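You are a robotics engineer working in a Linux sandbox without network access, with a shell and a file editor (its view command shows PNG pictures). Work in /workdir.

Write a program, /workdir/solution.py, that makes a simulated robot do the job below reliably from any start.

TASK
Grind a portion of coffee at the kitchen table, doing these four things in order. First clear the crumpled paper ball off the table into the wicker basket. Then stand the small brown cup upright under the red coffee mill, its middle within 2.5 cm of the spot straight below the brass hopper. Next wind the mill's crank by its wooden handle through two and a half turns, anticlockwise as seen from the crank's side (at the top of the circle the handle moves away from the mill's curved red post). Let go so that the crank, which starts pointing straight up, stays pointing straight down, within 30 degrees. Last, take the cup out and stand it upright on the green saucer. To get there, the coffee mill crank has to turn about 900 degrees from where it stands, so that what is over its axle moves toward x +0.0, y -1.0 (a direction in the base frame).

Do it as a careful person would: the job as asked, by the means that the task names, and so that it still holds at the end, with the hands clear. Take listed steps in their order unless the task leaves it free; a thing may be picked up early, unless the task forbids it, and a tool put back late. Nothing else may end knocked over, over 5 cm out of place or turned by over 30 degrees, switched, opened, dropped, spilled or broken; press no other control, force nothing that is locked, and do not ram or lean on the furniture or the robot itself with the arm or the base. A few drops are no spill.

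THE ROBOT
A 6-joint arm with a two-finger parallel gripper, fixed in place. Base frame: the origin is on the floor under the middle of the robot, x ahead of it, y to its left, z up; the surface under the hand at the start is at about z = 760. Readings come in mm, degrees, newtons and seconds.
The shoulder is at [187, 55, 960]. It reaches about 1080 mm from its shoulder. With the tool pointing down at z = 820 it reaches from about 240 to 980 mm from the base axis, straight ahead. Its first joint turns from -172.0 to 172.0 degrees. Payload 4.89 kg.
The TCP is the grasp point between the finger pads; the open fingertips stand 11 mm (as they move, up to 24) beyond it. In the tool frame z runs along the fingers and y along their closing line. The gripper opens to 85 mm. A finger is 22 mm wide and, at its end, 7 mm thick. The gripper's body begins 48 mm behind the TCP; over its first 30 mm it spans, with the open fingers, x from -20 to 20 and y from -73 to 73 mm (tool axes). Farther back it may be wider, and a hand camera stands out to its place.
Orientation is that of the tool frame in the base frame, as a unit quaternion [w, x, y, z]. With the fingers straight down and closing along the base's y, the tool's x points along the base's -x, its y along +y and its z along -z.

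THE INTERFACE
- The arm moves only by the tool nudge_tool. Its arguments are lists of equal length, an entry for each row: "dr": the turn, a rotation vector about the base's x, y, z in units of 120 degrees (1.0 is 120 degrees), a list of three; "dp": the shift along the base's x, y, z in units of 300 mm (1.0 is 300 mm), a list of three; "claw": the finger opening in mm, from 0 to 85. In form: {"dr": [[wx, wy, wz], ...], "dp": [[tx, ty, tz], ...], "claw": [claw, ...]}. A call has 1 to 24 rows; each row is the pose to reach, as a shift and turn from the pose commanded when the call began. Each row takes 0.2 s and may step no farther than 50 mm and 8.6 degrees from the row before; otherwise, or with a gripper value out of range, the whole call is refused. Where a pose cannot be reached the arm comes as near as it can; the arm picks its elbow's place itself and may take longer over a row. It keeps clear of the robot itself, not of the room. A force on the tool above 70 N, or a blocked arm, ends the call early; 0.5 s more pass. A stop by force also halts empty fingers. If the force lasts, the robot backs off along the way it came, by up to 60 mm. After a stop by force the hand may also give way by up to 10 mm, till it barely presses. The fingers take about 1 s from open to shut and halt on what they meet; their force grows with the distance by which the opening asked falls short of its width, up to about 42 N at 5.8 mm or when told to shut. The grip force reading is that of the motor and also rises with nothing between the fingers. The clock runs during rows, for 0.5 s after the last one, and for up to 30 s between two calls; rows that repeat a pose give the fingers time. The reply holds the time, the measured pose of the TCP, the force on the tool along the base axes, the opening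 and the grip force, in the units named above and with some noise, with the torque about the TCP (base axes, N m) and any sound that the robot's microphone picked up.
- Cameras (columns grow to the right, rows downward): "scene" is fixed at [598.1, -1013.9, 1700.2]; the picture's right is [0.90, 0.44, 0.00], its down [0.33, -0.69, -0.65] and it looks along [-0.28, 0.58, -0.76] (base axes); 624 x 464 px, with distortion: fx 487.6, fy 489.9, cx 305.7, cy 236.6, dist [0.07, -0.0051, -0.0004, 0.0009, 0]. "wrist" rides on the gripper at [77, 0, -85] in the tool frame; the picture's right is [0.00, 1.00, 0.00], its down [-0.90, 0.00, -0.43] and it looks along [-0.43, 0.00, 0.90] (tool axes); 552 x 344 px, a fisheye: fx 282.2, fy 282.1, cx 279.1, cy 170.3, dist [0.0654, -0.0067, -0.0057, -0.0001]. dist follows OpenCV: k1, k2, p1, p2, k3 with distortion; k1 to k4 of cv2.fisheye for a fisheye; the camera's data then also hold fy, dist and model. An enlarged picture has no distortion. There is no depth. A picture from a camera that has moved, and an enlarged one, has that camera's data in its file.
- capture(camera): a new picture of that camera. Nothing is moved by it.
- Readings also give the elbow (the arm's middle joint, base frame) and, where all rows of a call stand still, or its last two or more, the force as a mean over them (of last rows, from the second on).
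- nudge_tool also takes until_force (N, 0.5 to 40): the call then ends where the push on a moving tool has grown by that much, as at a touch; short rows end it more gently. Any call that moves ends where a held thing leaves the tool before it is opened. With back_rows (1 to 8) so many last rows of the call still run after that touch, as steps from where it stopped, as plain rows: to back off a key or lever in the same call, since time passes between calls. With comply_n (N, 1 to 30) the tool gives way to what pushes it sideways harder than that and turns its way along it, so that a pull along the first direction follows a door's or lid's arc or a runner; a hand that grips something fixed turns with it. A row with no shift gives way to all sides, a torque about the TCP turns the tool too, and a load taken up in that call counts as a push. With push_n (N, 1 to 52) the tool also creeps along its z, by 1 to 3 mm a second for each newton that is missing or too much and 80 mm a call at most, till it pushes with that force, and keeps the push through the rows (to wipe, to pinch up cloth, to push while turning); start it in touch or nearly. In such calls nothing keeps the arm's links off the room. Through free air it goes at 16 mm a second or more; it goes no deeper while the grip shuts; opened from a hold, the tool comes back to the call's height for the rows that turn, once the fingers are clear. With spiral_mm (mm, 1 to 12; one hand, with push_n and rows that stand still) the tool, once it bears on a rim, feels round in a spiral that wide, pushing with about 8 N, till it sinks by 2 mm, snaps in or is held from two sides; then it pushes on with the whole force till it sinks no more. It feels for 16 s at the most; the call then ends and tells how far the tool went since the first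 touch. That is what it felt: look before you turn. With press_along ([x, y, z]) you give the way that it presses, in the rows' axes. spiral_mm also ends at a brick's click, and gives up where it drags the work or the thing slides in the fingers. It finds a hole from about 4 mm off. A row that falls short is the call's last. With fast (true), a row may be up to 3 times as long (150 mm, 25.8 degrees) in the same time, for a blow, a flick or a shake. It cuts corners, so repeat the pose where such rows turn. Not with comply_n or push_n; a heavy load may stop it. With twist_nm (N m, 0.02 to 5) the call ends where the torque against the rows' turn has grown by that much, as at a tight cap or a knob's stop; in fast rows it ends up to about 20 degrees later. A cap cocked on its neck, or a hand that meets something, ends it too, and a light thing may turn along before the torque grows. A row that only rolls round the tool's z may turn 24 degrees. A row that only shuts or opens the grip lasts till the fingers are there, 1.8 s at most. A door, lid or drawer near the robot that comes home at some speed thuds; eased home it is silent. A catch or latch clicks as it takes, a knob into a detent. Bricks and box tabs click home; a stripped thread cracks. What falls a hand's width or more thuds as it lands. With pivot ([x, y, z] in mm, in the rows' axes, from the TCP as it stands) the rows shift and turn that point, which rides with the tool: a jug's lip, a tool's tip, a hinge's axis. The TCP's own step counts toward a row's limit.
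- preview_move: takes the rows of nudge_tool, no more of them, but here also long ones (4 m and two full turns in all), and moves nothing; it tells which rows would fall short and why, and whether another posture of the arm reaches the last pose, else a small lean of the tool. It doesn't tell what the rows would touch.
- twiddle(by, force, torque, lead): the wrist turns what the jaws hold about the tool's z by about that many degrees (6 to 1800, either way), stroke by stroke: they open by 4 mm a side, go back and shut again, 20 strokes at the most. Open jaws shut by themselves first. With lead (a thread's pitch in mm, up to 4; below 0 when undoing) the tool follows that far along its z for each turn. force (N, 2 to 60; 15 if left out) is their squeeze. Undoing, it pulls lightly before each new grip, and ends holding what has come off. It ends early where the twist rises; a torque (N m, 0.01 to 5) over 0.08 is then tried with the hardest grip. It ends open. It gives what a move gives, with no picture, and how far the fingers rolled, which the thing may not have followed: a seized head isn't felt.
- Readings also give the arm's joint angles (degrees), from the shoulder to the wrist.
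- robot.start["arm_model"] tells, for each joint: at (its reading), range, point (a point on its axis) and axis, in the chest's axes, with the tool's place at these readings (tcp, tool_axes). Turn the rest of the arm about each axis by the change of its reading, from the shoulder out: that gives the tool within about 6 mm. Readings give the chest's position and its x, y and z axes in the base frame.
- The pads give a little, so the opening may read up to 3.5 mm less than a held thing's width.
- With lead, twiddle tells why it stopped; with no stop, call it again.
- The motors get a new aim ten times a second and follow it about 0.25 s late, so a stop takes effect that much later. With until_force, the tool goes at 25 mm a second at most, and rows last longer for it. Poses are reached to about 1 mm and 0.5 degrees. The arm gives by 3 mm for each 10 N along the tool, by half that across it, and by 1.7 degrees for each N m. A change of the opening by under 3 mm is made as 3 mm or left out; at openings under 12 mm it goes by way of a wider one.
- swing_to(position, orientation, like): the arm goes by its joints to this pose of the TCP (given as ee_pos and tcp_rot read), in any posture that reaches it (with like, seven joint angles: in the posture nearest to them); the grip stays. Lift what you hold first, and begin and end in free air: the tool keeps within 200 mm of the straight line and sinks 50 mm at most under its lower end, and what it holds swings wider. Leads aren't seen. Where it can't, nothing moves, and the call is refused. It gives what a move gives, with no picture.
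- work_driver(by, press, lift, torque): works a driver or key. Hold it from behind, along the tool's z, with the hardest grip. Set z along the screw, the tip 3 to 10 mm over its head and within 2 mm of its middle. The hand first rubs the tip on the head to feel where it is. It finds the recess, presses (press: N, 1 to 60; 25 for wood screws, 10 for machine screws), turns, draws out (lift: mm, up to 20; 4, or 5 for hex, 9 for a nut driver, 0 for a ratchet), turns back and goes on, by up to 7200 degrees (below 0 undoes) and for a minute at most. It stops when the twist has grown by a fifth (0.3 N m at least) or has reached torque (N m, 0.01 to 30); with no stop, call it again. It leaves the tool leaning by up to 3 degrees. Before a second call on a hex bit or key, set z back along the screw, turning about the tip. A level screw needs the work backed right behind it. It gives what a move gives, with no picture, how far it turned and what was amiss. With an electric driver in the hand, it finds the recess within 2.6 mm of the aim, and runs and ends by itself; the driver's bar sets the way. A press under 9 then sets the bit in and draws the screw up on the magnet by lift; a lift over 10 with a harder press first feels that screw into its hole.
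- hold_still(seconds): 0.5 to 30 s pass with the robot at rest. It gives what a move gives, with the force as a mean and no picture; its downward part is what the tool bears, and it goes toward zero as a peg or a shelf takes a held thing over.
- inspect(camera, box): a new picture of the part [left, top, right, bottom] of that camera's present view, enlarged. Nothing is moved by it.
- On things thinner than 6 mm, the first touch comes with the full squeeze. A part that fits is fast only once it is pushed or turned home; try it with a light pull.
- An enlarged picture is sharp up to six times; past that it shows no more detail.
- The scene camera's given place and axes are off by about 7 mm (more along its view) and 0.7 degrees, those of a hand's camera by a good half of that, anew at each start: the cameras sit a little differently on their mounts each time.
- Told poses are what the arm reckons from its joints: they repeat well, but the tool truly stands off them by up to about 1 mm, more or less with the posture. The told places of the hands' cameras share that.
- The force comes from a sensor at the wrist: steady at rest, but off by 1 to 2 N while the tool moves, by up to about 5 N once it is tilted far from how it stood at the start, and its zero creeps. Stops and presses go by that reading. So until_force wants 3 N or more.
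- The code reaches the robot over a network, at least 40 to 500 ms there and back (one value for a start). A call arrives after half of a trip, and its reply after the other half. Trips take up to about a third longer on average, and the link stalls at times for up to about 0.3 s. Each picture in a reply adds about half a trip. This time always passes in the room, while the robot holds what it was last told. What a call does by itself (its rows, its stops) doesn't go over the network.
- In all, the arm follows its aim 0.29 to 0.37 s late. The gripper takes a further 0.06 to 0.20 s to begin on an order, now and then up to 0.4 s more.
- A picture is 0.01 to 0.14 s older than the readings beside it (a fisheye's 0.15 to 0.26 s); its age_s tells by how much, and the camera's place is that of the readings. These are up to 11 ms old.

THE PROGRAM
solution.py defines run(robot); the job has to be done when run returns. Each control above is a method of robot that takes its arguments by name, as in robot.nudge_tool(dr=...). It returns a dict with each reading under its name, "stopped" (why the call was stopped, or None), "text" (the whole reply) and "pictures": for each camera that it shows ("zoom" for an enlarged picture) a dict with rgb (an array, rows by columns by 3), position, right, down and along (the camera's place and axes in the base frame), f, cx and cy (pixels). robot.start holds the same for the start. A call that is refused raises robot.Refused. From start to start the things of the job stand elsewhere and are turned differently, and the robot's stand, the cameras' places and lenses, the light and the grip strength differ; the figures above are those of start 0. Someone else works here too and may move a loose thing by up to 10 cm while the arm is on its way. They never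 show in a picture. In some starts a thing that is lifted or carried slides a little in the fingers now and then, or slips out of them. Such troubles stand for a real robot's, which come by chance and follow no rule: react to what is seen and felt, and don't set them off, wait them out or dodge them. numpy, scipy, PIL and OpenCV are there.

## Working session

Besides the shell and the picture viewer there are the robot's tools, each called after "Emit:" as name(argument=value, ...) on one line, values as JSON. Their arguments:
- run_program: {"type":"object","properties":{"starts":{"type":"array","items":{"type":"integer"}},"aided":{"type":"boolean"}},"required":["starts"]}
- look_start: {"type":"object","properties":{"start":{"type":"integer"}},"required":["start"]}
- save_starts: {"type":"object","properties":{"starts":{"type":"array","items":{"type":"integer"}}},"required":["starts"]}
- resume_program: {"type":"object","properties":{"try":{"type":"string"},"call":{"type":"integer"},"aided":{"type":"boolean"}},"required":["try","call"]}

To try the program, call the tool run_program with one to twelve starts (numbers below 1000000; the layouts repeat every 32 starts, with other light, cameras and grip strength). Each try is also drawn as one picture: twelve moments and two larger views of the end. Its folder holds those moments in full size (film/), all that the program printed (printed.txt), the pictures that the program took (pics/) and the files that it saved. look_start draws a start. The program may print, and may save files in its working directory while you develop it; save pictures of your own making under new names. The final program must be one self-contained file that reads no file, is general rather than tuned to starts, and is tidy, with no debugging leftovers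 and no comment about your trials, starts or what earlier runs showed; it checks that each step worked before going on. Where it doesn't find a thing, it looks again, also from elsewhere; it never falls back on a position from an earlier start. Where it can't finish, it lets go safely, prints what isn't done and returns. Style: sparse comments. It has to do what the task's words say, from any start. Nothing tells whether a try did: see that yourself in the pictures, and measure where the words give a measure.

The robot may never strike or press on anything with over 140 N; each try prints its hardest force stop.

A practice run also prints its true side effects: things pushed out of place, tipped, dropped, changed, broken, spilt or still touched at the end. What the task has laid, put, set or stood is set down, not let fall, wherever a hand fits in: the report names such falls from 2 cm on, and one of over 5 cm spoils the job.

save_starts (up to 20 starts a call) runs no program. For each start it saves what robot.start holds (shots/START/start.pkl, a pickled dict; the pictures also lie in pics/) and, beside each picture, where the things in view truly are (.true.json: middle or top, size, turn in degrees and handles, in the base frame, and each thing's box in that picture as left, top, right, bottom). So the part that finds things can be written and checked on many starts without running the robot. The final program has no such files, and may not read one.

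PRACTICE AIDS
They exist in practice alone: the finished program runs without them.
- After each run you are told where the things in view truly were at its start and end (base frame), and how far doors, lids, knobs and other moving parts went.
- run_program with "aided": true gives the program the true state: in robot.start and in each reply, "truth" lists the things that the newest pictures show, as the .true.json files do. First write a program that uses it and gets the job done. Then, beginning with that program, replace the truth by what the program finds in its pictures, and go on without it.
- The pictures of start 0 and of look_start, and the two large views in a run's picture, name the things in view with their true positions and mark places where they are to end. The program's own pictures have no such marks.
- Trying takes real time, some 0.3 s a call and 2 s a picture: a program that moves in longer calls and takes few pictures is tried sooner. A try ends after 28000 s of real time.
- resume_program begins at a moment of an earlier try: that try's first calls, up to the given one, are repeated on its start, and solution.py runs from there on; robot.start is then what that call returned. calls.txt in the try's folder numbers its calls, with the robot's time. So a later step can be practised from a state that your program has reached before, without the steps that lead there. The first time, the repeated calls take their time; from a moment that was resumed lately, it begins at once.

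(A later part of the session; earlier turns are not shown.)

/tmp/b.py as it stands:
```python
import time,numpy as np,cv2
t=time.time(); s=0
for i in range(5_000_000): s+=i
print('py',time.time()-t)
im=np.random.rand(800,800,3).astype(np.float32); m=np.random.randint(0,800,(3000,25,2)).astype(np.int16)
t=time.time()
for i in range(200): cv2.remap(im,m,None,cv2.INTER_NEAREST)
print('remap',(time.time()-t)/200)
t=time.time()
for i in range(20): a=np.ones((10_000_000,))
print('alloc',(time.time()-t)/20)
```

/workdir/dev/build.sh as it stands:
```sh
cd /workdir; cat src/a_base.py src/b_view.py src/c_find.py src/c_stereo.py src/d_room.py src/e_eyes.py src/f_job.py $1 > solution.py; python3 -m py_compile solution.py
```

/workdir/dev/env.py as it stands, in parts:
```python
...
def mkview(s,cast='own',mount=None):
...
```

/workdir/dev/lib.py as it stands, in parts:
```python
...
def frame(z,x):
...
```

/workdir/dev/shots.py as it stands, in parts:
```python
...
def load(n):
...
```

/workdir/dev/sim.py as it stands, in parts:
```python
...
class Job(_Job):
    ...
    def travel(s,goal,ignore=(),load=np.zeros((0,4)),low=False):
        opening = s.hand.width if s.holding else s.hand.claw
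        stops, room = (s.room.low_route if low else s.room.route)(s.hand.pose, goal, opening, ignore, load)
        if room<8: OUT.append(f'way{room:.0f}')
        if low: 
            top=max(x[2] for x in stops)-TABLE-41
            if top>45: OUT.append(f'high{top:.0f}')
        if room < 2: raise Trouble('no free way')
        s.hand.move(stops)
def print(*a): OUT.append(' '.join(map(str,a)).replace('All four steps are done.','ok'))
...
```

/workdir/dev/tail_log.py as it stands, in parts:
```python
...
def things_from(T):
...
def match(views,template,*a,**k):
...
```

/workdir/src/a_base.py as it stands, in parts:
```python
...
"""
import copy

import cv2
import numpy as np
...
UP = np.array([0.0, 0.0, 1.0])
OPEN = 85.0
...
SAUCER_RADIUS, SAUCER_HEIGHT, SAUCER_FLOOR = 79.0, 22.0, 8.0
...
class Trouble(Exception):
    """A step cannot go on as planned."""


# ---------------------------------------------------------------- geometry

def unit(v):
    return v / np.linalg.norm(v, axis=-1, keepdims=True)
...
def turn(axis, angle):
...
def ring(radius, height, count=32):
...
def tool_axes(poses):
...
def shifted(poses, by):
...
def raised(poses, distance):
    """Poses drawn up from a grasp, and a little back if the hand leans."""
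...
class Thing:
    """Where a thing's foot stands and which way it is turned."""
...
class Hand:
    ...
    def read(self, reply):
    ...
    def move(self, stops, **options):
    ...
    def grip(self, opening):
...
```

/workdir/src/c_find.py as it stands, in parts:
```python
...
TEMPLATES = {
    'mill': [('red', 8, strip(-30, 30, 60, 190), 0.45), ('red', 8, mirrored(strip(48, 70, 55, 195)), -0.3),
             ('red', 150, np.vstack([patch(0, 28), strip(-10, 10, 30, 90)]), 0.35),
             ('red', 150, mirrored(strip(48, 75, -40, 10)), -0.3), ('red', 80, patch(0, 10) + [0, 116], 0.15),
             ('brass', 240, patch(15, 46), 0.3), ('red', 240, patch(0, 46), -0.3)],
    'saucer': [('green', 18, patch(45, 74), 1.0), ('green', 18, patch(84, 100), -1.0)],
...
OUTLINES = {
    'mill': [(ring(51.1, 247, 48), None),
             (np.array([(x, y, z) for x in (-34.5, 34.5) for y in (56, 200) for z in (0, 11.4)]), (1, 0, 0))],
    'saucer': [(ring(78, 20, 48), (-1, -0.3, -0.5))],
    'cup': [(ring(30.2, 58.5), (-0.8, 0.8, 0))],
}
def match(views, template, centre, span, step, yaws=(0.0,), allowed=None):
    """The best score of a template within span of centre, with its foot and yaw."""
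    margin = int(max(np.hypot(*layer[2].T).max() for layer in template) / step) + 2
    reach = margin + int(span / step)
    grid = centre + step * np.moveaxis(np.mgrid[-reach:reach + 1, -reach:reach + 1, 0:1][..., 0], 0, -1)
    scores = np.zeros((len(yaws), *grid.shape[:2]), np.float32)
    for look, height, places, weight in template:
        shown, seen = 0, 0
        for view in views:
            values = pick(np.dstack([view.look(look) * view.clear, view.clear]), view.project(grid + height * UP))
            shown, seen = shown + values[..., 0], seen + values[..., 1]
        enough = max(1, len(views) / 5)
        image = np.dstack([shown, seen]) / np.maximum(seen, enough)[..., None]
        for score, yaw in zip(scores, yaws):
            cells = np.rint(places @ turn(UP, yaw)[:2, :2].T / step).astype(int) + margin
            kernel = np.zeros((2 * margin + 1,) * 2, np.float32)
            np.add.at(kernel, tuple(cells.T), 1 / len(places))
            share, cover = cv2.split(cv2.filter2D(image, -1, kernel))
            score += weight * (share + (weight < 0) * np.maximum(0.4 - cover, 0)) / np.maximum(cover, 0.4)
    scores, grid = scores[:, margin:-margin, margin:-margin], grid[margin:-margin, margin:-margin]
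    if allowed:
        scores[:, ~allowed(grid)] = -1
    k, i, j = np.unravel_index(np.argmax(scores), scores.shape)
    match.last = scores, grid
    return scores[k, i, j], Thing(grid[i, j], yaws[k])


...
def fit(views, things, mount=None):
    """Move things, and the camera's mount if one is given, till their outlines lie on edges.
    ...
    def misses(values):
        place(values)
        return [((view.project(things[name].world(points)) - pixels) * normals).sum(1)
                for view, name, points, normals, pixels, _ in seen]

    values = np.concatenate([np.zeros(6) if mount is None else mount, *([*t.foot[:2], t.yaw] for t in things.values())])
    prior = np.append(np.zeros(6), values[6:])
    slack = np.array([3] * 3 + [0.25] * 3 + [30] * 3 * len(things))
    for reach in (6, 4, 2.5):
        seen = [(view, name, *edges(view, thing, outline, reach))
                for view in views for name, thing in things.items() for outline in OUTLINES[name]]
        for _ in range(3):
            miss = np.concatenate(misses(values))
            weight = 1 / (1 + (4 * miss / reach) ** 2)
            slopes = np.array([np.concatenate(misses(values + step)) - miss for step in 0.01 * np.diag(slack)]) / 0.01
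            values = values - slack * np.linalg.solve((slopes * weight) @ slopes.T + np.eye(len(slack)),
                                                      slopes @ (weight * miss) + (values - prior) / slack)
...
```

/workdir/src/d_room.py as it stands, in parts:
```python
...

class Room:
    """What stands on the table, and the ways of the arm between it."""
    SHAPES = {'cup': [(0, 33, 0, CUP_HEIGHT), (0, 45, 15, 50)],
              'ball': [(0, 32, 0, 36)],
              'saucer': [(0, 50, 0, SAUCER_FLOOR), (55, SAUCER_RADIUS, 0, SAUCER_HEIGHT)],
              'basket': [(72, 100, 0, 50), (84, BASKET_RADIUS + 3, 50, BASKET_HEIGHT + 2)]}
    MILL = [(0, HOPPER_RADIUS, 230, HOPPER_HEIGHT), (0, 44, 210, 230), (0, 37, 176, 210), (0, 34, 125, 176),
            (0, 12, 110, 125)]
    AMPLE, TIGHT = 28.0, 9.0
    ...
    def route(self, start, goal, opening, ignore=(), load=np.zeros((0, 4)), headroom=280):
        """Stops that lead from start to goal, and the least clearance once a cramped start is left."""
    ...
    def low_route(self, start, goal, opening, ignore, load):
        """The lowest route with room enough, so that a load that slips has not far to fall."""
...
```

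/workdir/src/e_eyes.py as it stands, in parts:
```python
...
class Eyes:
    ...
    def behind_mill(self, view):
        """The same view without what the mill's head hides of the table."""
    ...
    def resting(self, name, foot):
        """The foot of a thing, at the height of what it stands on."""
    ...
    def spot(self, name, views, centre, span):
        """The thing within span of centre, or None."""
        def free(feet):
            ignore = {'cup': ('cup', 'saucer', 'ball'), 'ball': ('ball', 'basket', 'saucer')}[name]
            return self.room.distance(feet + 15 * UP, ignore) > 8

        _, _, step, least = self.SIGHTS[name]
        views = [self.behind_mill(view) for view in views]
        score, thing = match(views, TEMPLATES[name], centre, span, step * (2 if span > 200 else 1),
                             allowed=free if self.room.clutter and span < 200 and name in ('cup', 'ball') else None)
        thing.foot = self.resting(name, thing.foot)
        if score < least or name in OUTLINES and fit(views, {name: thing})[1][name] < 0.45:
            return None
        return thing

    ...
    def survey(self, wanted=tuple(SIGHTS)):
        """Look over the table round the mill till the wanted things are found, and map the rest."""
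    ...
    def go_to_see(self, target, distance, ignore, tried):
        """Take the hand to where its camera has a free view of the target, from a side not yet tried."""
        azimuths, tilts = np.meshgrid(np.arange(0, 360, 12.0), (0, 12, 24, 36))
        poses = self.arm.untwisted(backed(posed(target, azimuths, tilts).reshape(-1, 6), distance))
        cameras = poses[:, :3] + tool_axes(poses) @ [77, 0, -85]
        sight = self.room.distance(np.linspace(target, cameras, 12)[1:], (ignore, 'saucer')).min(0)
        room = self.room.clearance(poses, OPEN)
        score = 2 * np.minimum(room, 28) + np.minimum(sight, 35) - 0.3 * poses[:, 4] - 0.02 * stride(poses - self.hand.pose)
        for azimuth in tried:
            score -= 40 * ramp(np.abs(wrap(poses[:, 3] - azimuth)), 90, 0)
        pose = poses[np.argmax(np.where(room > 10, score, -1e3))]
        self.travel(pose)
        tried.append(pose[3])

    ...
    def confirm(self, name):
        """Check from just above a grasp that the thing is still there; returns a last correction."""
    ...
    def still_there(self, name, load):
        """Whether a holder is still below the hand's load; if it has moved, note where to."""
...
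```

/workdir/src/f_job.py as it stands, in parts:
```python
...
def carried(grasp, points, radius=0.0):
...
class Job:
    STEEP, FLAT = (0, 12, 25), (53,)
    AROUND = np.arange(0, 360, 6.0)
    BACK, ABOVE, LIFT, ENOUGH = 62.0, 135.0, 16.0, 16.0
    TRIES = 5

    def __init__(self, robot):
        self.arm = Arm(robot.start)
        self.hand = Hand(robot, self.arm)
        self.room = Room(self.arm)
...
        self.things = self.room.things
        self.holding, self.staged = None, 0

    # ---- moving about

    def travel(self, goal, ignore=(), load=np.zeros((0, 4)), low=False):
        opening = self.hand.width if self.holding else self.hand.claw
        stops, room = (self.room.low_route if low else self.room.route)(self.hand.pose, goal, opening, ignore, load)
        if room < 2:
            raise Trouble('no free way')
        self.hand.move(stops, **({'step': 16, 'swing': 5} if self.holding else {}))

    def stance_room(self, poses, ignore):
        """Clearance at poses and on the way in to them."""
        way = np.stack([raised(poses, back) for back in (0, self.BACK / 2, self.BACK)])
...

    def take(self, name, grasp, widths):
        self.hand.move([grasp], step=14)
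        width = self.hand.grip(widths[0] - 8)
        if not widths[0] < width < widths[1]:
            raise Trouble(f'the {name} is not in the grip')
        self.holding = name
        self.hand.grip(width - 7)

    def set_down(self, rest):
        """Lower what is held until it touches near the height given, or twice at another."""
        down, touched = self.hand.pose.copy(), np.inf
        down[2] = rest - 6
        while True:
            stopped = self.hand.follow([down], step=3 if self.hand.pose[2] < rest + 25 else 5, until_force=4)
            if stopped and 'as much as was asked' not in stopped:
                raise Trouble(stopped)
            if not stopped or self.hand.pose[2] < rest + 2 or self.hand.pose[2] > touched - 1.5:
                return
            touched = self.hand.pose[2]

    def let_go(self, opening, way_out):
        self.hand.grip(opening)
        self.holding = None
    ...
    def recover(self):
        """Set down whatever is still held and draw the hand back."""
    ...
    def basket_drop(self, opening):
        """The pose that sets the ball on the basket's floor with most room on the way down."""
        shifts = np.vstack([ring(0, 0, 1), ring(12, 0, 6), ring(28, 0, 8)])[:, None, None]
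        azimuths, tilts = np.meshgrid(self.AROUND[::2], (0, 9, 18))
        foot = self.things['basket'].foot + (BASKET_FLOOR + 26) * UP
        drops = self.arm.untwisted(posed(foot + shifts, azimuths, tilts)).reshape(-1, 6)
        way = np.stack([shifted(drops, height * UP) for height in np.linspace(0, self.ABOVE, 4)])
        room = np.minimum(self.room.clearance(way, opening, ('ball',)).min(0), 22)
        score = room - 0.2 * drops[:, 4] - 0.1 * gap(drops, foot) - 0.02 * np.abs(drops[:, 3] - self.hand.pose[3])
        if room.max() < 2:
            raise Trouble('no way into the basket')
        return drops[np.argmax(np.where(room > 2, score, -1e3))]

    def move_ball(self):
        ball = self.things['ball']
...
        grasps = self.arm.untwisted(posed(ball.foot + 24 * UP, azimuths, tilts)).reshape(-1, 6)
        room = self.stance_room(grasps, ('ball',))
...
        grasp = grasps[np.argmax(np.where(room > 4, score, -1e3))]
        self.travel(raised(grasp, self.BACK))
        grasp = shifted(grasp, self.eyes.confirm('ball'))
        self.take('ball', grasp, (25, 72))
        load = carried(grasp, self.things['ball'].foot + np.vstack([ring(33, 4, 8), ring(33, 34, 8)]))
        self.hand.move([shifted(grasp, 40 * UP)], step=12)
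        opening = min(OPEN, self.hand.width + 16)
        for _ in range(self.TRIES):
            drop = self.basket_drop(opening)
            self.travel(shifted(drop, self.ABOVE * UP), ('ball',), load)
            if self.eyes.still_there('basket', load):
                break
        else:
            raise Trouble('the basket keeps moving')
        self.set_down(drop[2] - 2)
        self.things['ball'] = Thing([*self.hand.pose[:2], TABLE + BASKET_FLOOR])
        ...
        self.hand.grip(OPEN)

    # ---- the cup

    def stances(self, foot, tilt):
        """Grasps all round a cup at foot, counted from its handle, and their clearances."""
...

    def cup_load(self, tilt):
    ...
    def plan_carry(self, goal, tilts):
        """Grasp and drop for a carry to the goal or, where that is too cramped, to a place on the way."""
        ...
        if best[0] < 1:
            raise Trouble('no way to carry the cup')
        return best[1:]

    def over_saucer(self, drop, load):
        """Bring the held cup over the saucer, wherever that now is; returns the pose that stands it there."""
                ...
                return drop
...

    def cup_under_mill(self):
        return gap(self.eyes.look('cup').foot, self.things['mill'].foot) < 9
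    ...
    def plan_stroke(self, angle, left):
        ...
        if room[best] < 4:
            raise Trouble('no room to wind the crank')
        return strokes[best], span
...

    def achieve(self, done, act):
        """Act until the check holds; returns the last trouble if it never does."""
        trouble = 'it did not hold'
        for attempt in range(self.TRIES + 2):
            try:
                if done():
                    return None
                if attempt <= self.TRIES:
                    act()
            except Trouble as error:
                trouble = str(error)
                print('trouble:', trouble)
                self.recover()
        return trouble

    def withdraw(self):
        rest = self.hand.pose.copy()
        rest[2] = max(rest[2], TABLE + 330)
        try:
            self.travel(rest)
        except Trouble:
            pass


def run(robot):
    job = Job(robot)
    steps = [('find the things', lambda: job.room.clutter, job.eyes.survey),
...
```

View /workdir/view/s.jpg

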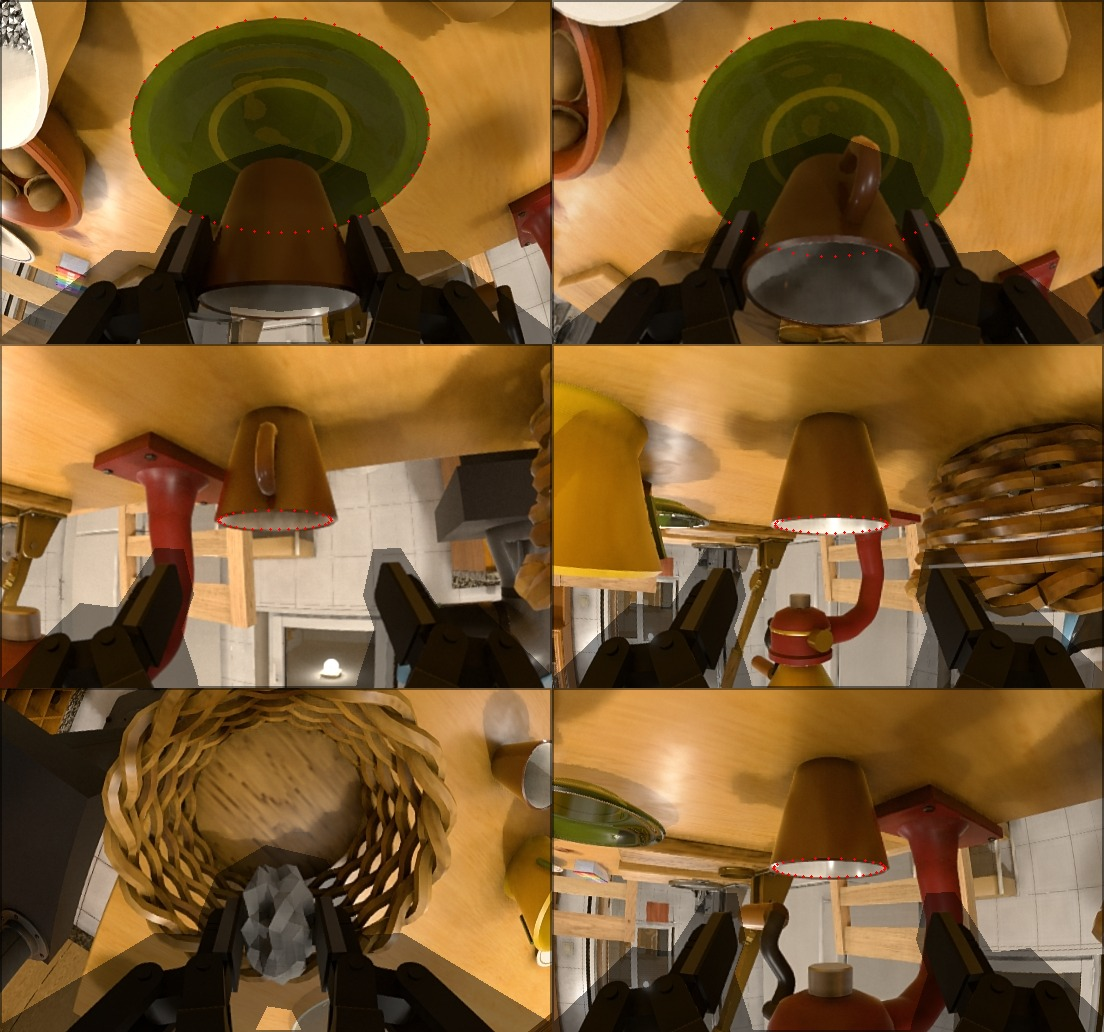

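```bash
cd /workdir && cat > /tmp/t.py <<'E'
exec(open('/workdir/dev/env.py').read())
for run_,k,name in (('026_start0',38,'saucer'),('026_start16',37,'saucer'),('026_start16',26,'cup'),('026_start0',28,'cup'),('026_start0',34,'cup')):
    d=pickle.load(open(f'runs/{run_}/shots.pkl','rb')); s=d['shots'][k]; v=mkview(s); T=things_from(s['truth'])
    sc,t=match([v],TEMPLATES[name],s['believed'][name][0],130 if name=='saucer' else 30,4 if name=='saucer' else 2.5)
    e=t.foot-T[name].foot; r=fit([v],{name:t})[1]
    t2=Thing(s['believed'][name][0]); r2=fit([v],{name:t2})[1]
    print(name,round(sc,2),e,r,t.foot-T[name].foot,r2,t2.foot-T[name].foot, v.table)
E
export OMP_NUM_THREADS=1 OPENBLAS_NUM_THREADS=1 OPENCV_FOR_THREADS_NUM=1; python3 /tmp/t.py
```

```text
saucer 0.95 [0.09 3.33 0.  ] {'saucer': np.float64(0.25)} [0.67 0.28 0.  ] {'saucer': np.float64(0.9772727272727273)} [0.76 0.17 0.  ] [ 0.3  -0.61  4.93]
saucer 0.98 [3.3  0.18 0.  ] {'saucer': np.float64(1.0)} [-0.72 -0.06  0.  ] {'saucer': np.float64(1.0)} [-0.78  0.01  0.  ] [ 0.28 -0.55  4.96]
cup 0.58 [-6.45 26.43  0.  ] {'cup': np.float64(0.45)} [ 2.94 14.34  0.  ] {'cup': np.float64(0.9833333333333333)} [-0.67  0.47  0.  ] [ 0.28 -0.55  5.04]
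cup 0.96 [4.21 0.84 0.  ] {'cup': np.float64(0.9666666666666667)} [2.52 2.22 0.  ] {'cup': np.float64(0.9666666666666667)} [2.59 2.28 0.  ] [ 0.3  -0.61  5.03]
cup 0.89 [5.28 0.86 0.  ] {'cup': np.float64(0.9333333333333333)} [1.62 0.09 0.  ] {'cup': np.float64(0.9166666666666666)} [1.84 0.53 0.  ] [ 0.3  -0.61  5.04]
```

```bash
sleep 420; cat /tmp/o1 /tmp/o2 | sort -n
```

```text
0 6:52 6:40 6:40 [b t0 az36 r28 -6,-10 t0 r14] [c t12 az273 r16 -60,-40 t12 r10] [c t53 az225 r11 0,0 t53 r18] [c t53 az225 r18 -40,-40 t53 r17] [c t25 az225 r20 high48 130,-155 t25 r17] ok 33s
1 6:40 6:40 6:10 [b t12 az195 r28 -12,0 t0 r14] [c t53 az172 r21 0,0 t53 r18] [c t53 az220 r18 -120,-40 t53 r31] [c t12 az226 r28 high49 130,-154 t12 r18] ok way-50 39s
2 6:40 6:40 6:40 [b t0 az186 r28 -6,10 t0 r14] [c t53 az253 r28 0,0 t53 r18] [c t53 az223 r18 -120,-20 t53 r32] [c t12 az235 r28 high49 130,-155 t12 r18] ok 33s
3 6:40 6:40 6:40 [b t0 az171 r28 6,10 t0 r14] [c t12 az255 r28 -100,-20 t12 r29] [c t53 az225 r19 0,0 t53 r18] [c t53 az219 r18 -100,-40 t53 r17] [c t12 az237 r28 high49 130,-156 t12 r18] ok 43s
4 6:40 6:40 6:93 [b t0 az180 r28 12,0 t0 r14] [c t12 az249 r18 -120,-40 t12 r46] [c t53 az219 r22 0,0 t53 r18] [c t53 az219 r18 -100,-40 t53 r30] [c t12 az225 r28 high49 130,-155 t12 r18] ok way-50 37s
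5 6:40 6:40 6:40 [b t0 az174 r28 6,10 t0 r14] [c t0 az158 r28 -120,40 t0 r35] [c t53 az230 r28 0,0 t53 r18] [c t53 az218 r18 -100,-40 t53 r33] [c t12 az224 r28 high49 130,-155 t12 r18] ok 57s
6 6:40 6:40 6:40 [b t0 az177 r28 -6,10 t0 r14] [c t12 az232 r20 -100,-20 t12 r29] [c t53 az232 r28 0,0 t53 r18] [c t53 az220 r18 -60,-60 t53 r33] [c t12 az208 r20 high49 129,-155 t12 r18] ok 42s
7 6:40 6:40 6:40 [b t0 az207 r28 -12,0 t0 r14] [c t53 az187 r28 0,0 t53 r18] [c t53 az223 r18 -60,-60 t53 r35] [c t12 az217 r23 high49 130,-156 t12 r18] ok 30s
8 6:10 6:40 6:40 [b t0 az189 r28 -6,10 t0 r14] [c t53 az252 r25 0,0 t53 r18] [c t53 az222 r18 -100,-40 t53 r38] [c t12 az222 r28 high49 130,-154 t12 r18] ok way-50 34s
9 6:40 6:40 6:40 [b t0 az351 r28 -6,-10 t0 r14] [c t0 az252 r28 -120,60 t0 r46] [c t53 az222 r28 -0,-0 t53 r18] [c t53 az222 r18 -100,-40 t53 r38] [c t12 az222 r28 high49 131,-155 t12 r18] ok 50s
10 6:40 6:65 6:51 [b t0 az201 r28 -12,0 t0 r14] [c t0 az137 r28 -120,-40 t0 r34] [c t53 az221 r22 0,0 t53 r18] [c t53 az221 r18 -60,-60 t53 r40] [c t12 az221 r23 high49 130,-154 t12 r18] ok way-50 47s
11 6:40 6:40 6:40 [b t0 az174 r28 6,10 t0 r14] [c t53 az201 r22 0,0 t53 r18] [c t53 az219 r18 -140,-40 t53 r38] [c t12 az213 r28 high49 130,-155 t12 r18] ok 32s
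12 6:40 6:40 6:71 [b t0 az27 r28 -6,-10 t0 r14] [c t25 az154 r28 -80,-20 t25 r37] [c t53 az220 r28 0,0 t53 r18] [c t53 az220 r18 -100,-40 t53 r38] [c t12 az220 r28 high49 129,-155 t12 r18] ok way-50 46s
13 6:40 6:40 6:40 [b t0 az174 r28 6,10 t0 r14] [c t53 az233 r28 0,0 t53 r18] [c t53 az221 r18 -100,-40 t53 r38] [c t12 az221 r28 high49 130,-155 t12 r18] ok 37s
14 6:40 6:40 6:40 [b t12 az123 r23 12,0 t0 r14] [c t0 az219 r22 -140,-40 t0 r46] [c t53 az225 r21 0,0 t53 r18] [c t53 az219 r18 -100,-40 t53 r30] [c t12 az219 r28 high49 131,-155 t12 r18] ok 46s
15 6:40 6:40 6:40 [b t0 az327 r28 -12,0 t0 r14] [c t53 az233 r28 0,0 t53 r18] [c t53 az221 r18 -100,-40 t53 r25] [c t12 az209 r28 high49 130,-154 t12 r18] ok 32s
16 6:40 6:40 6:40 [b t0 az180 r28 20,20 t0 r9] [c t53 az250 r27 0,0 t53 r18] [c t53 az220 r18 -100,-40 t53 r38] [c t12 az226 r28 high49 130,-155 t12 r18] ok 36s
17 6:40 6:40 6:40 [b t0 az174 r25 6,10 t0 r14] [c t12 az225 r17 -100,-20 t12 r33] [c t53 az225 r28 0,0 t53 r18] [c t53 az219 r18 -100,-40 t53 r30] [c t12 az219 r28 high47 130,-155 t12 r18] ok 50s
18 6:80 6:40 6:40 [b t0 az168 r28 28,0 t9 r5] [c t53 az243 r24 0,0 t53 r18] [c t53 az225 r18 -100,-40 t53 r30] [c t12 az219 r28 high49 130,-155 t12 r18] ok 33s
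19 6:40 6:40 6:104 [b t0 az210 r28 -6,10 t0 r14] [c t0 az124 r22 -140,-40 t0 r52] [c t53 az220 r28 0,0 t53 r18] [c t53 az226 r18 -120,-20 t53 r38] [c t12 az238 r28 high49 130,-155 t12 r18] ok way-50 44s
20 6:40 6:40 6:40 [b t0 az327 r28 -12,0 t0 r14] [c t53 az199 r22 0,0 t53 r18] [c t53 az217 r18 -100,-40 t53 r36] [c t12 az217 r28 high49 130,-154 t12 r18] ok 29s
21 6:40 6:40 6:40 [b t0 az339 r28 -12,0 t0 r14] [c t0 az88 r28 -120,60 t0 r29] [c t53 az226 r28 0,0 t53 r18] [c t53 az220 r18 -100,-40 t53 r38] [c t12 az220 r28 high49 130,-156 t12 r18] ok 52s
22 6:18 6:40 6:40 [b t0 az198 r28 -6,10 t0 r14] [c t53 az215 r25 0,0 t53 r18] [c t53 az221 r18 -100,-40 t53 r34] [c t12 az227 r28 high49 130,-155 t12 r18] ok 34s
23 6:40 6:40 6:40 [b t12 az177 r28 -6,10 t0 r14] [c t53 az199 r22 0,0 t53 r18] [c t53 az223 r18 -100,-40 t53 r36] [c t12 az217 r28 high49 130,-156 t12 r18] ok 28s
24 6:40 6:40 6:40 [b t0 az174 r28 6,10 t0 r14] [c t0 az169 r28 -120,-40 t0 r32] [c t53 az223 r21 0,0 t53 r18] [c t53 az217 r18 -100,-40 t53 r27] [c t12 az205 r28 high49 130,-155 t12 r18] ok 44s
```

```bash
cd /workdir && sleep 100; cat /tmp/o1 /tmp/o2 | sort -n | tail -7; python3 - <<'E'
p='src/a_base.py'; s=open(p).read()
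s=s.replace('''    """A step cannot go on as planned."""
''','''    """A step cannot go on as planned."""


class Blocked(Trouble):
    """The map of the table leaves no room for a step."""
''')
s=s.replace("import copy\n","import copy\nfrom contextlib import contextmanager\n")
open(p,'w').write(s)

p='src/c_find.py'; s=open(p).read()
s=s.replace("for reach in (6, 4, 2.5):","for reach in (6, 4.5, 3, 2.5):")
s=s.replace("    match.last = scores, grid\n","")
open(p,'w').write(s)

p='src/e_eyes.py'; s=open(p).read()
s=s.replace('''        views = [self.behind_mill(view) for view in views]
        score, thing =''','''        views, thing = [self.behind_mill(view) for view in views], Thing(centre)
        if span < 200 and name in OUTLINES and fit(views, {name: thing})[1][name] > 0.85:
            return thing
        score, thing =''')
open(p,'w').write(s)

p='src/f_job.py'; s=open(p).read()
for t in ("no free way","no way into the basket","no way to carry the cup","no room to wind the crank"):
    s=s.replace(f"Trouble('{t}')",f"Blocked('{t}')")
a=s.index("    def take("); b=s.index("    def set_down")
s=s[:a]+'''    def take(self, name, grasp, widths):
        self.hand.move([grasp], step=14)
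        width = self.hand.grip(widths[0] - 8)
        if not widths[0] < width < widths[1]:
            raise Trouble(f'the {name} is not in the grip')
        self.holding = name
        self.hand.grip(width - 7)

    @contextmanager
    def carrying(self, name, grasp, widths):
        """Pick a thing up and, however the carry ends, note where the hand has brought it."""
        self.travel(raised(grasp, self.BACK))
        grasp = shifted(grasp, self.eyes.confirm(name))
        self.take(name, grasp, widths)
        try:
            yield
        finally:
            thing, now = self.things[name], self.hand.pose
            foot = now[:3] + turn(UP, now[3] - grasp[3]) @ (thing.foot - grasp[:3])
            self.things[name] = Thing(self.eyes.resting(name, foot), thing.yaw + now[3] - grasp[3])

'''+s[b:]
a=s.index("        self.travel(raised(grasp, self.BACK))\n        grasp = shifted(grasp, self.eyes.confirm('ball'))"); b=s.index("    # ---- the cup")
s=s[:a]+'''        load = carried(grasp, ball.foot + np.vstack([ring(33, 4, 8), ring(33, 34, 8)]))
        with self.carrying('ball', grasp, (25, 72)):
            self.hand.move([shifted(self.hand.pose, 40 * UP)], step=12)
            opening = min(OPEN, self.hand.width + 16)
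            drop = self.bring_over('basket', lambda: self.basket_drop(opening), self.ABOVE, load)
            self.set_down(drop[2] - 2)
        self.let_go(opening, shifted(drop, self.ABOVE * UP))
        self.hand.grip(OPEN)

'''+s[b:]
s=s.replace('''    def set_down(self, rest):''','''    def bring_over(self, holder, plan_drop, height, load):
        """Carry the load to above the planned drop, and anew if the holder is seen to have moved."""
        for _ in range(self.TRIES):
            drop = plan_drop()
            self.travel(shifted(drop, height * UP), load)
            if self.eyes.still_there(holder, load):
                return drop
        raise Trouble(f'the {holder} keeps moving')

    def set_down(self, rest):''')
a=s.index("    def over_saucer"); b=s.index("    def cup_under_mill")
s=s[:a]+'''    def saucer_drop(self, planned):
        drops, room = self.stances(self.things['saucer'].foot + SAUCER_FLOOR * UP, planned[4])
        if room.max() < 2:
            raise Blocked('no way onto the saucer')
        return drops[np.argmax(np.minimum(room, self.ENOUGH) - 0.05 * np.abs(drops[:, 3] - planned[3]))]

    def move_cup(self, target, tilts):
        """Carry the cup onto the target, or else to where it can be grasped for that."""
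        goal = self.things[target].foot + (SAUCER_FLOOR if target == 'saucer' else 0) * UP
        grasp, drop = self.plan_carry(goal, tilts)
        load = self.cup_load(grasp[4])
        with self.carrying('cup', grasp, (50, 69)):
            self.hand.move([shifted(self.hand.pose, self.LIFT * UP)], step=5)
            if target == 'saucer' and not self.staged:
                drop = self.bring_over('saucer', lambda: self.saucer_drop(drop), self.LIFT + 4, load)
            else:
                self.travel(shifted(drop, self.LIFT * UP), load)
            self.set_down(drop[2])
        self.let_go(OPEN, raised(self.hand.pose, self.BACK))

'''+s[b:]
a=s.index("    def travel("); b=s.index("    def stance_room")
s=s[:a]+'''    def travel(self, goal, load=None):
        if self.holding:
            stops, room = self.room.low_route(self.hand.pose, goal, self.hand.width, (self.holding,), load)
        else:
            stops, room = self.room.route(self.hand.pose, goal, self.hand.claw)
        if room < 2:
            raise Blocked('no free way')
        self.hand.move(stops, **({'step': 16, 'swing': 5} if self.holding else {}))

'''+s[b:]
a=s.index("    def achieve("); b=s.index("def run(robot)")
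s=s[:a]+'''    def achieve(self, done, act):
        """Act until the check holds; returns the last trouble if it never does."""
        trouble, remap = 'it did not hold', False
        for attempt in range(self.TRIES + 1):
            try:
                if remap and self.room.clutter:
                    self.eyes.survey(())
                remap = False
                if done():
                    return None
                if attempt < self.TRIES:
                    act()
            except Trouble as error:
                trouble, remap = str(error), isinstance(error, Blocked)
                print('trouble:', trouble)
                self.recover()
        return trouble

    def withdraw(self):
        try:
            self.travel(self.home)
        except Trouble as error:
            print(f'The arm stays where it is ({error}).')


'''+s[b:]
s=s.replace("    TRIES = 5\n","    TRIES = 8\n")
s=s.replace("        self.holding, self.staged = None, 0\n","        self.holding, self.staged, self.home = None, 0, self.hand.pose\n")
open(p,'w').write(s)
E
sed -n 1,140p src/f_job.py
```

```text
25 6:40 6:40 6:40 [b t0 az150 r28 6,10 t0 r14] [c t12 az241 r17 -80,-40 t12 r22] [c t53 az211 r20 0,0 t53 r18] [c t53 az223 r18 -100,-40 t53 r15] [c t12 az205 r27 high49 130,-155 t12 r18] ok 32s
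26 6:40 6:40 6:18 [b t0 az246 r28 0,0 t0 r12] [c t53 az263 r28 0,0 t53 r18] [c t53 az221 r18 -120,-40 t53 r31] [c t12 az221 r28 high49 130,-155 t12 r18] ok 25s
27 6:40 6:40 6:40 [b t0 az174 r28 6,10 t0 r14] [c t0 az210 r28 -120,40 t0 r39] [c t53 az222 r28 0,0 t53 r18] [c t53 az222 r18 -60,-60 t53 r39] [c t12 az210 r21 high49 130,-155 t12 r18] ok 17s
28 6:40 6:40 6:40 [b t0 az174 r28 6,10 t0 r14] [c t0 az308 r28 -140,80 t0 r33] [c t53 az218 r25 0,0 t53 r18] [c t53 az218 r18 -120,-40 t53 r35] [c t12 az206 r28 high49 130,-155 t12 r18] ok 20s
29 6:40 6:40 6:40 [b t12 az225 r28 -12,0 t0 r14] [c t53 az177 r21 0,0 t53 r18] [c t53 az219 r18 -100,-40 t53 r30] [c t12 az237 r28 high49 130,-156 t12 r18] ok 10s
30 6:40 6:40 6:40 [b t0 az174 r28 6,10 t0 r14] [c t12 az132 r23 -120,40 t12 r47] [c t53 az228 r28 0,0 t53 r18] [c t53 az222 r18 -60,-60 t53 r35] [c t12 az210 r21 high49 130,-155 t12 r18] ok 14s
31 6:40 6:40 6:40 [b t0 az150 r27 6,10 t0 r14] [c t53 az166 r15 0,0 t53 r18] [c t53 az220 r18 -100,-40 t53 r22] [c t12 az220 r28 high49 130,-155 t12 r18] ok 11s


# ---------------------------------------------------------------- the job

def cup_grasp(foot, azimuth, tilt):
    behind, height = np.interp(tilt, [0, 53], [0, 13]), np.interp(tilt, [0, 53], [44, 39])
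    return posed(foot + behind * heading(azimuth) + height * UP, azimuth, tilt)


def handle_room(offset, tilt):
    """Roughly the mm between fingers and cup handle, for a hand turned by offset from the handle."""
    toward = np.interp(tilt, [0, 15, 30, 53], [55, 45, 32, 24])
    return np.maximum(toward - np.abs(wrap(offset)), 55 - np.abs(wrap(offset - 180)))


def carried(grasp, points, radius=0.0):
    local = (points - grasp[:3]) @ tool_axes(grasp)
    return np.column_stack([local, np.full(len(local), radius)])


class Job:
    STEEP, FLAT = (0, 12, 25), (53,)
    AROUND = np.arange(0, 360, 6.0)
    BACK, ABOVE, LIFT, ENOUGH = 62.0, 135.0, 16.0, 16.0
    TRIES = 8

    def __init__(self, robot):
        self.arm = Arm(robot.start)
        self.hand = Hand(robot, self.arm)
        self.room = Room(self.arm)
        self.eyes = Eyes(robot, self.hand, self.room, self.travel)
        self.things = self.room.things
        self.holding, self.staged, self.home = None, 0, self.hand.pose

    # ---- moving about

    def travel(self, goal, load=None):
        if self.holding:
            stops, room = self.room.low_route(self.hand.pose, goal, self.hand.width, (self.holding,), load)
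        else:
            stops, room = self.room.route(self.hand.pose, goal, self.hand.claw)
        if room < 2:
            raise Blocked('no free way')
        self.hand.move(stops, **({'step': 16, 'swing': 5} if self.holding else {}))

    def stance_room(self, poses, ignore):
        """Clearance at poses and on the way in to them."""
        way = np.stack([raised(poses, back) for back in (0, self.BACK / 2, self.BACK)])
        return np.minimum(self.room.clearance(way, OPEN, ignore).min(0), self.room.AMPLE)

    def take(self, name, grasp, widths):
        self.hand.move([grasp], step=14)
        width = self.hand.grip(widths[0] - 8)
        if not widths[0] < width < widths[1]:
            raise Trouble(f'the {name} is not in the grip')
        self.holding = name
        self.hand.grip(width - 7)

    @contextmanager
    def carrying(self, name, grasp, widths):
        """Pick a thing up and, however the carry ends, note where the hand has brought it."""
        self.travel(raised(grasp, self.BACK))
        grasp = shifted(grasp, self.eyes.confirm(name))
        self.take(name, grasp, widths)
        try:
            yield
        finally:
            thing, now = self.things[name], self.hand.pose
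            foot = now[:3] + turn(UP, now[3] - grasp[3]) @ (thing.foot - grasp[:3])
            self.things[name] = Thing(self.eyes.resting(name, foot), thing.yaw + now[3] - grasp[3])

    def bring_over(self, holder, plan_drop, height, load):
        """Carry the load to above the planned drop, and anew if the holder is seen to have moved."""
        for _ in range(self.TRIES):
            drop = plan_drop()
            self.travel(shifted(drop, height * UP), load)
            if self.eyes.still_there(holder, load):
                return drop
        raise Trouble(f'the {holder} keeps moving')

    def set_down(self, rest):
        """Lower what is held until it touches near the height given, or twice at another."""
        down, touched = self.hand.pose.copy(), np.inf
        down[2] = rest - 6
        while True:
            stopped = self.hand.follow([down], step=3 if self.hand.pose[2] < rest + 25 else 5, until_force=4)
            if stopped and 'as much as was asked' not in stopped:
                raise Trouble(stopped)
            if not stopped or self.hand.pose[2] < rest + 2 or self.hand.pose[2] > touched - 1.5:
                return
            touched = self.hand.pose[2]

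    def let_go(self, opening, way_out):
        self.hand.grip(opening)
        self.holding = None
        self.hand.move([way_out], step=14)

    def recover(self):
        """Set down whatever is still held and draw the hand back."""
        if self.holding and self.hand.width > self.hand.claw + 3:
            down = self.hand.pose.copy()
            down[2] = TABLE + 26
            self.hand.follow([down], step=5, until_force=4)
        self.hand.grip(min(OPEN, self.hand.width + 30))
        self.holding = None
        ways = np.array([backed(self.hand.pose, self.BACK), shifted(self.hand.pose, self.BACK * UP), self.hand.pose])
        room = self.room.clearance(ways, self.hand.claw, ('cup', 'ball', 'crank'))
        self.hand.follow([ways[np.argmax(np.minimum(room, self.room.TIGHT))]], step=10, until_force=15)
        self.hand.grip(OPEN)

    # ---- the ball

    def ball_in_basket(self):
        return gap(self.eyes.look('basket').foot, self.eyes.look('ball').foot) < BASKET_RADIUS - 35

    def basket_drop(self, opening):
        """The pose that sets the ball on the basket's floor with most room on the way down."""
        shifts = np.vstack([ring(0, 0, 1), ring(12, 0, 6), ring(28, 0, 8)])[:, None, None]
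        azimuths, tilts = np.meshgrid(self.AROUND[::2], (0, 9, 18))
        foot = self.things['basket'].foot + (BASKET_FLOOR + 26) * UP
        drops = self.arm.untwisted(posed(foot + shifts, azimuths, tilts)).reshape(-1, 6)
        way = np.stack([shifted(drops, height * UP) for height in np.linspace(0, self.ABOVE, 4)])
        room = np.minimum(self.room.clearance(way, opening, ('ball',)).min(0), 22)
        score = room - 0.2 * drops[:, 4] - 0.1 * gap(drops, foot) - 0.02 * np.abs(drops[:, 3] - self.hand.pose[3])
        if room.max() < 2:
            raise Blocked('no way into the basket')
        return drops[np.argmax(np.where(room > 2, score, -1e3))]

    def move_ball(self):
        ball = self.things['ball']
        azimuths, tilts = np.meshgrid(self.AROUND, (0, 12, 25, 35))
        grasps = self.arm.untwisted(posed(ball.foot + 24 * UP, azimuths, tilts)).reshape(-1, 6)
        room = self.stance_room(grasps, ('ball',))
        score = room - 0.3 * grasps[:, 4] - 0.02 * np.abs(grasps[:, 3] - self.hand.pose[3])
        grasp = grasps[np.argmax(np.where(room > 4, score, -1e3))]
        load = carried(grasp, ball.foot + np.vstack([ring(33, 4, 8), ring(33, 34, 8)]))
        with self.carrying('ball', grasp, (25, 72)):
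            self.hand.move([shifted(self.hand.pose, 40 * UP)], step=12)
            opening = min(OPEN, self.hand.width + 16)
            drop = self.bring_over('basket', lambda: self.basket_drop(opening), self.ABOVE, load)
```

```bash
cd /workdir && python3 - <<'E'
p='src/d_room.py'; s=open(p).read()
s=s.replace('''class Room:''','''def choose(poses, room, least, score):
    """The best-scoring pose of those with more than the least room."""
    if room.max() <= least:
        raise Blocked('there is no room for the hand')
    return poses[np.argmax(np.where(room > least, score, -np.inf))]


class Room:''')
open(p,'w').write(s)
p='src/a_base.py'; s=open(p).read()
s=s.replace("import contextmanager","import contextmanager, suppress")
open(p,'w').write(s)
p='src/e_eyes.py'; s=open(p).read()
s=s.replace("pose = poses[np.argmax(np.where(room > 10, score, -1e3))]","pose = choose(poses, room, 10, score)")
open(p,'w').write(s)
p='src/f_job.py'; s=open(p).read()
s=s.replace('''        if room.max() < 2:
            raise Blocked('no way into the basket')
        return drops[np.argmax(np.where(room > 2, score, -1e3))]''','''        return choose(drops, room, 2, score)''')
s=s.replace('''        score = room - 0.3 * grasps[:, 4] - 0.02 * np.abs(grasps[:, 3] - self.hand.pose[3])
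        grasp = grasps[np.argmax(np.where(room > 4, score, -1e3))]''','''        grasp = choose(grasps, room, 4, room - 0.3 * grasps[:, 4] - 0.02 * np.abs(grasps[:, 3] - self.hand.pose[3]))''')
s=s.replace('''        if room.max() < 2:
            raise Blocked('no way onto the saucer')
        return drops[np.argmax(np.minimum(room, self.ENOUGH) - 0.05 * np.abs(drops[:, 3] - planned[3]))]''','''        return choose(drops, room, 2, np.minimum(room, self.ENOUGH) - 0.05 * np.abs(drops[:, 3] - planned[3]))''')
s=s.replace("def travel(self, goal, load=None):","def travel(self, goal):").replace("(self.holding,), load)","(self.holding,), self.load)")
s=s.replace("self.holding, self.staged, self.home = None, 0, self.hand.pose","self.holding, self.load, self.staged, self.home = None, None, 0, self.hand.pose")
s=s.replace('''    def carrying(self, name, grasp, widths):
        """Pick a thing up and, however the carry ends, note where the hand has brought it."""''','''    def carrying(self, name, grasp, widths, load):
        """Pick a thing up, bring it back if the carry fails, and note where the hand has left it."""''')
s=s.replace('''        self.take(name, grasp, widths)
        try:
            yield
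''','''        self.take(name, grasp, widths)
        self.load = load
        try:
            yield
        except Trouble:
            if self.hand.holds():
                with suppress(Trouble):
                    self.travel(shifted(grasp, self.LIFT * UP))
            raise
''')
s=s.replace("if self.holding and self.hand.width > self.hand.claw + 3:","if self.holding and self.hand.holds():")
s=s.replace("def bring_over(self, holder, plan_drop, height, load):","def bring_over(self, holder, plan_drop, height):").replace("self.travel(shifted(drop, height * UP), load)","self.travel(shifted(drop, height * UP))").replace("still_there(holder, load)","still_there(holder, self.load)")
s=s.replace("self.carrying('ball', grasp, (25, 72))","self.carrying('ball', grasp, (25, 72), load)").replace("self.ABOVE, load)","self.ABOVE)")
s=s.replace("        load = self.cup_load(grasp[4])\n        with self.carrying('cup', grasp, (50, 69)):","        with self.carrying('cup', grasp, (50, 69), self.cup_load(grasp[4])):").replace("self.LIFT + 4, load)","self.LIFT + 4)").replace("self.travel(shifted(drop, self.LIFT * UP), load)","self.travel(shifted(drop, self.LIFT * UP))")
s=s.replace('''def carried(grasp, points, radius=0.0):
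    local = (points - grasp[:3]) @ tool_axes(grasp)
    return np.column_stack([local, np.full(len(local), radius)])''','''def carried(grasp, points):
    """Points of a held thing as spheres of no size in the tool frame."""
    return np.pad((points - grasp[:3]) @ tool_axes(grasp), ((0, 0), (0, 1)))''')
open(p,'w').write(s)
p='src/a_base.py'; s=open(p).read()
s+='''
    def holds(self):
        return self.width > self.claw + 3
'''
open(p,'w').write(s)
p='dev/sim.py'; s=open(p).read()
a=s.index("    def travel("); b=s.index("        if room<8")
s=s[:a]+'''    def travel(s,goal):
        low=s.holding=='cup'
        stops, room = s.room.low_route(s.hand.pose, goal, s.hand.width, (s.holding,), s.load) if s.holding else s.room.route(s.hand.pose, goal, s.hand.claw)
'''+s[b:]
open(p,'w').write(s)
E
sh dev/build.sh dev/tail_log.py; sh dev/par.sh dev/sim.py 18 1;  python3 /tmp/b.py
```

```text
18 6:80 6:40 6:40 [b t0 az168 r28 28,0 t9 r5] [c t53 az243 r24 0,0 t53 r18] [c t53 az225 r18 -100,-40 t53 r30] [c t12 az219 r28 130,-155 t12 r17] ok 13s
1 6:40 6:40 6:10 [b t12 az195 r28 -12,0 t0 r14] [c t53 az172 r21 0,0 t53 r18] [c t53 az220 r18 -120,-40 t53 r31] [c t12 az226 r28 130,-154 t12 r17] ok 12s
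py 0.49241209030151367
remap 0.0003039968013763428
alloc 0.02069706916809082
```

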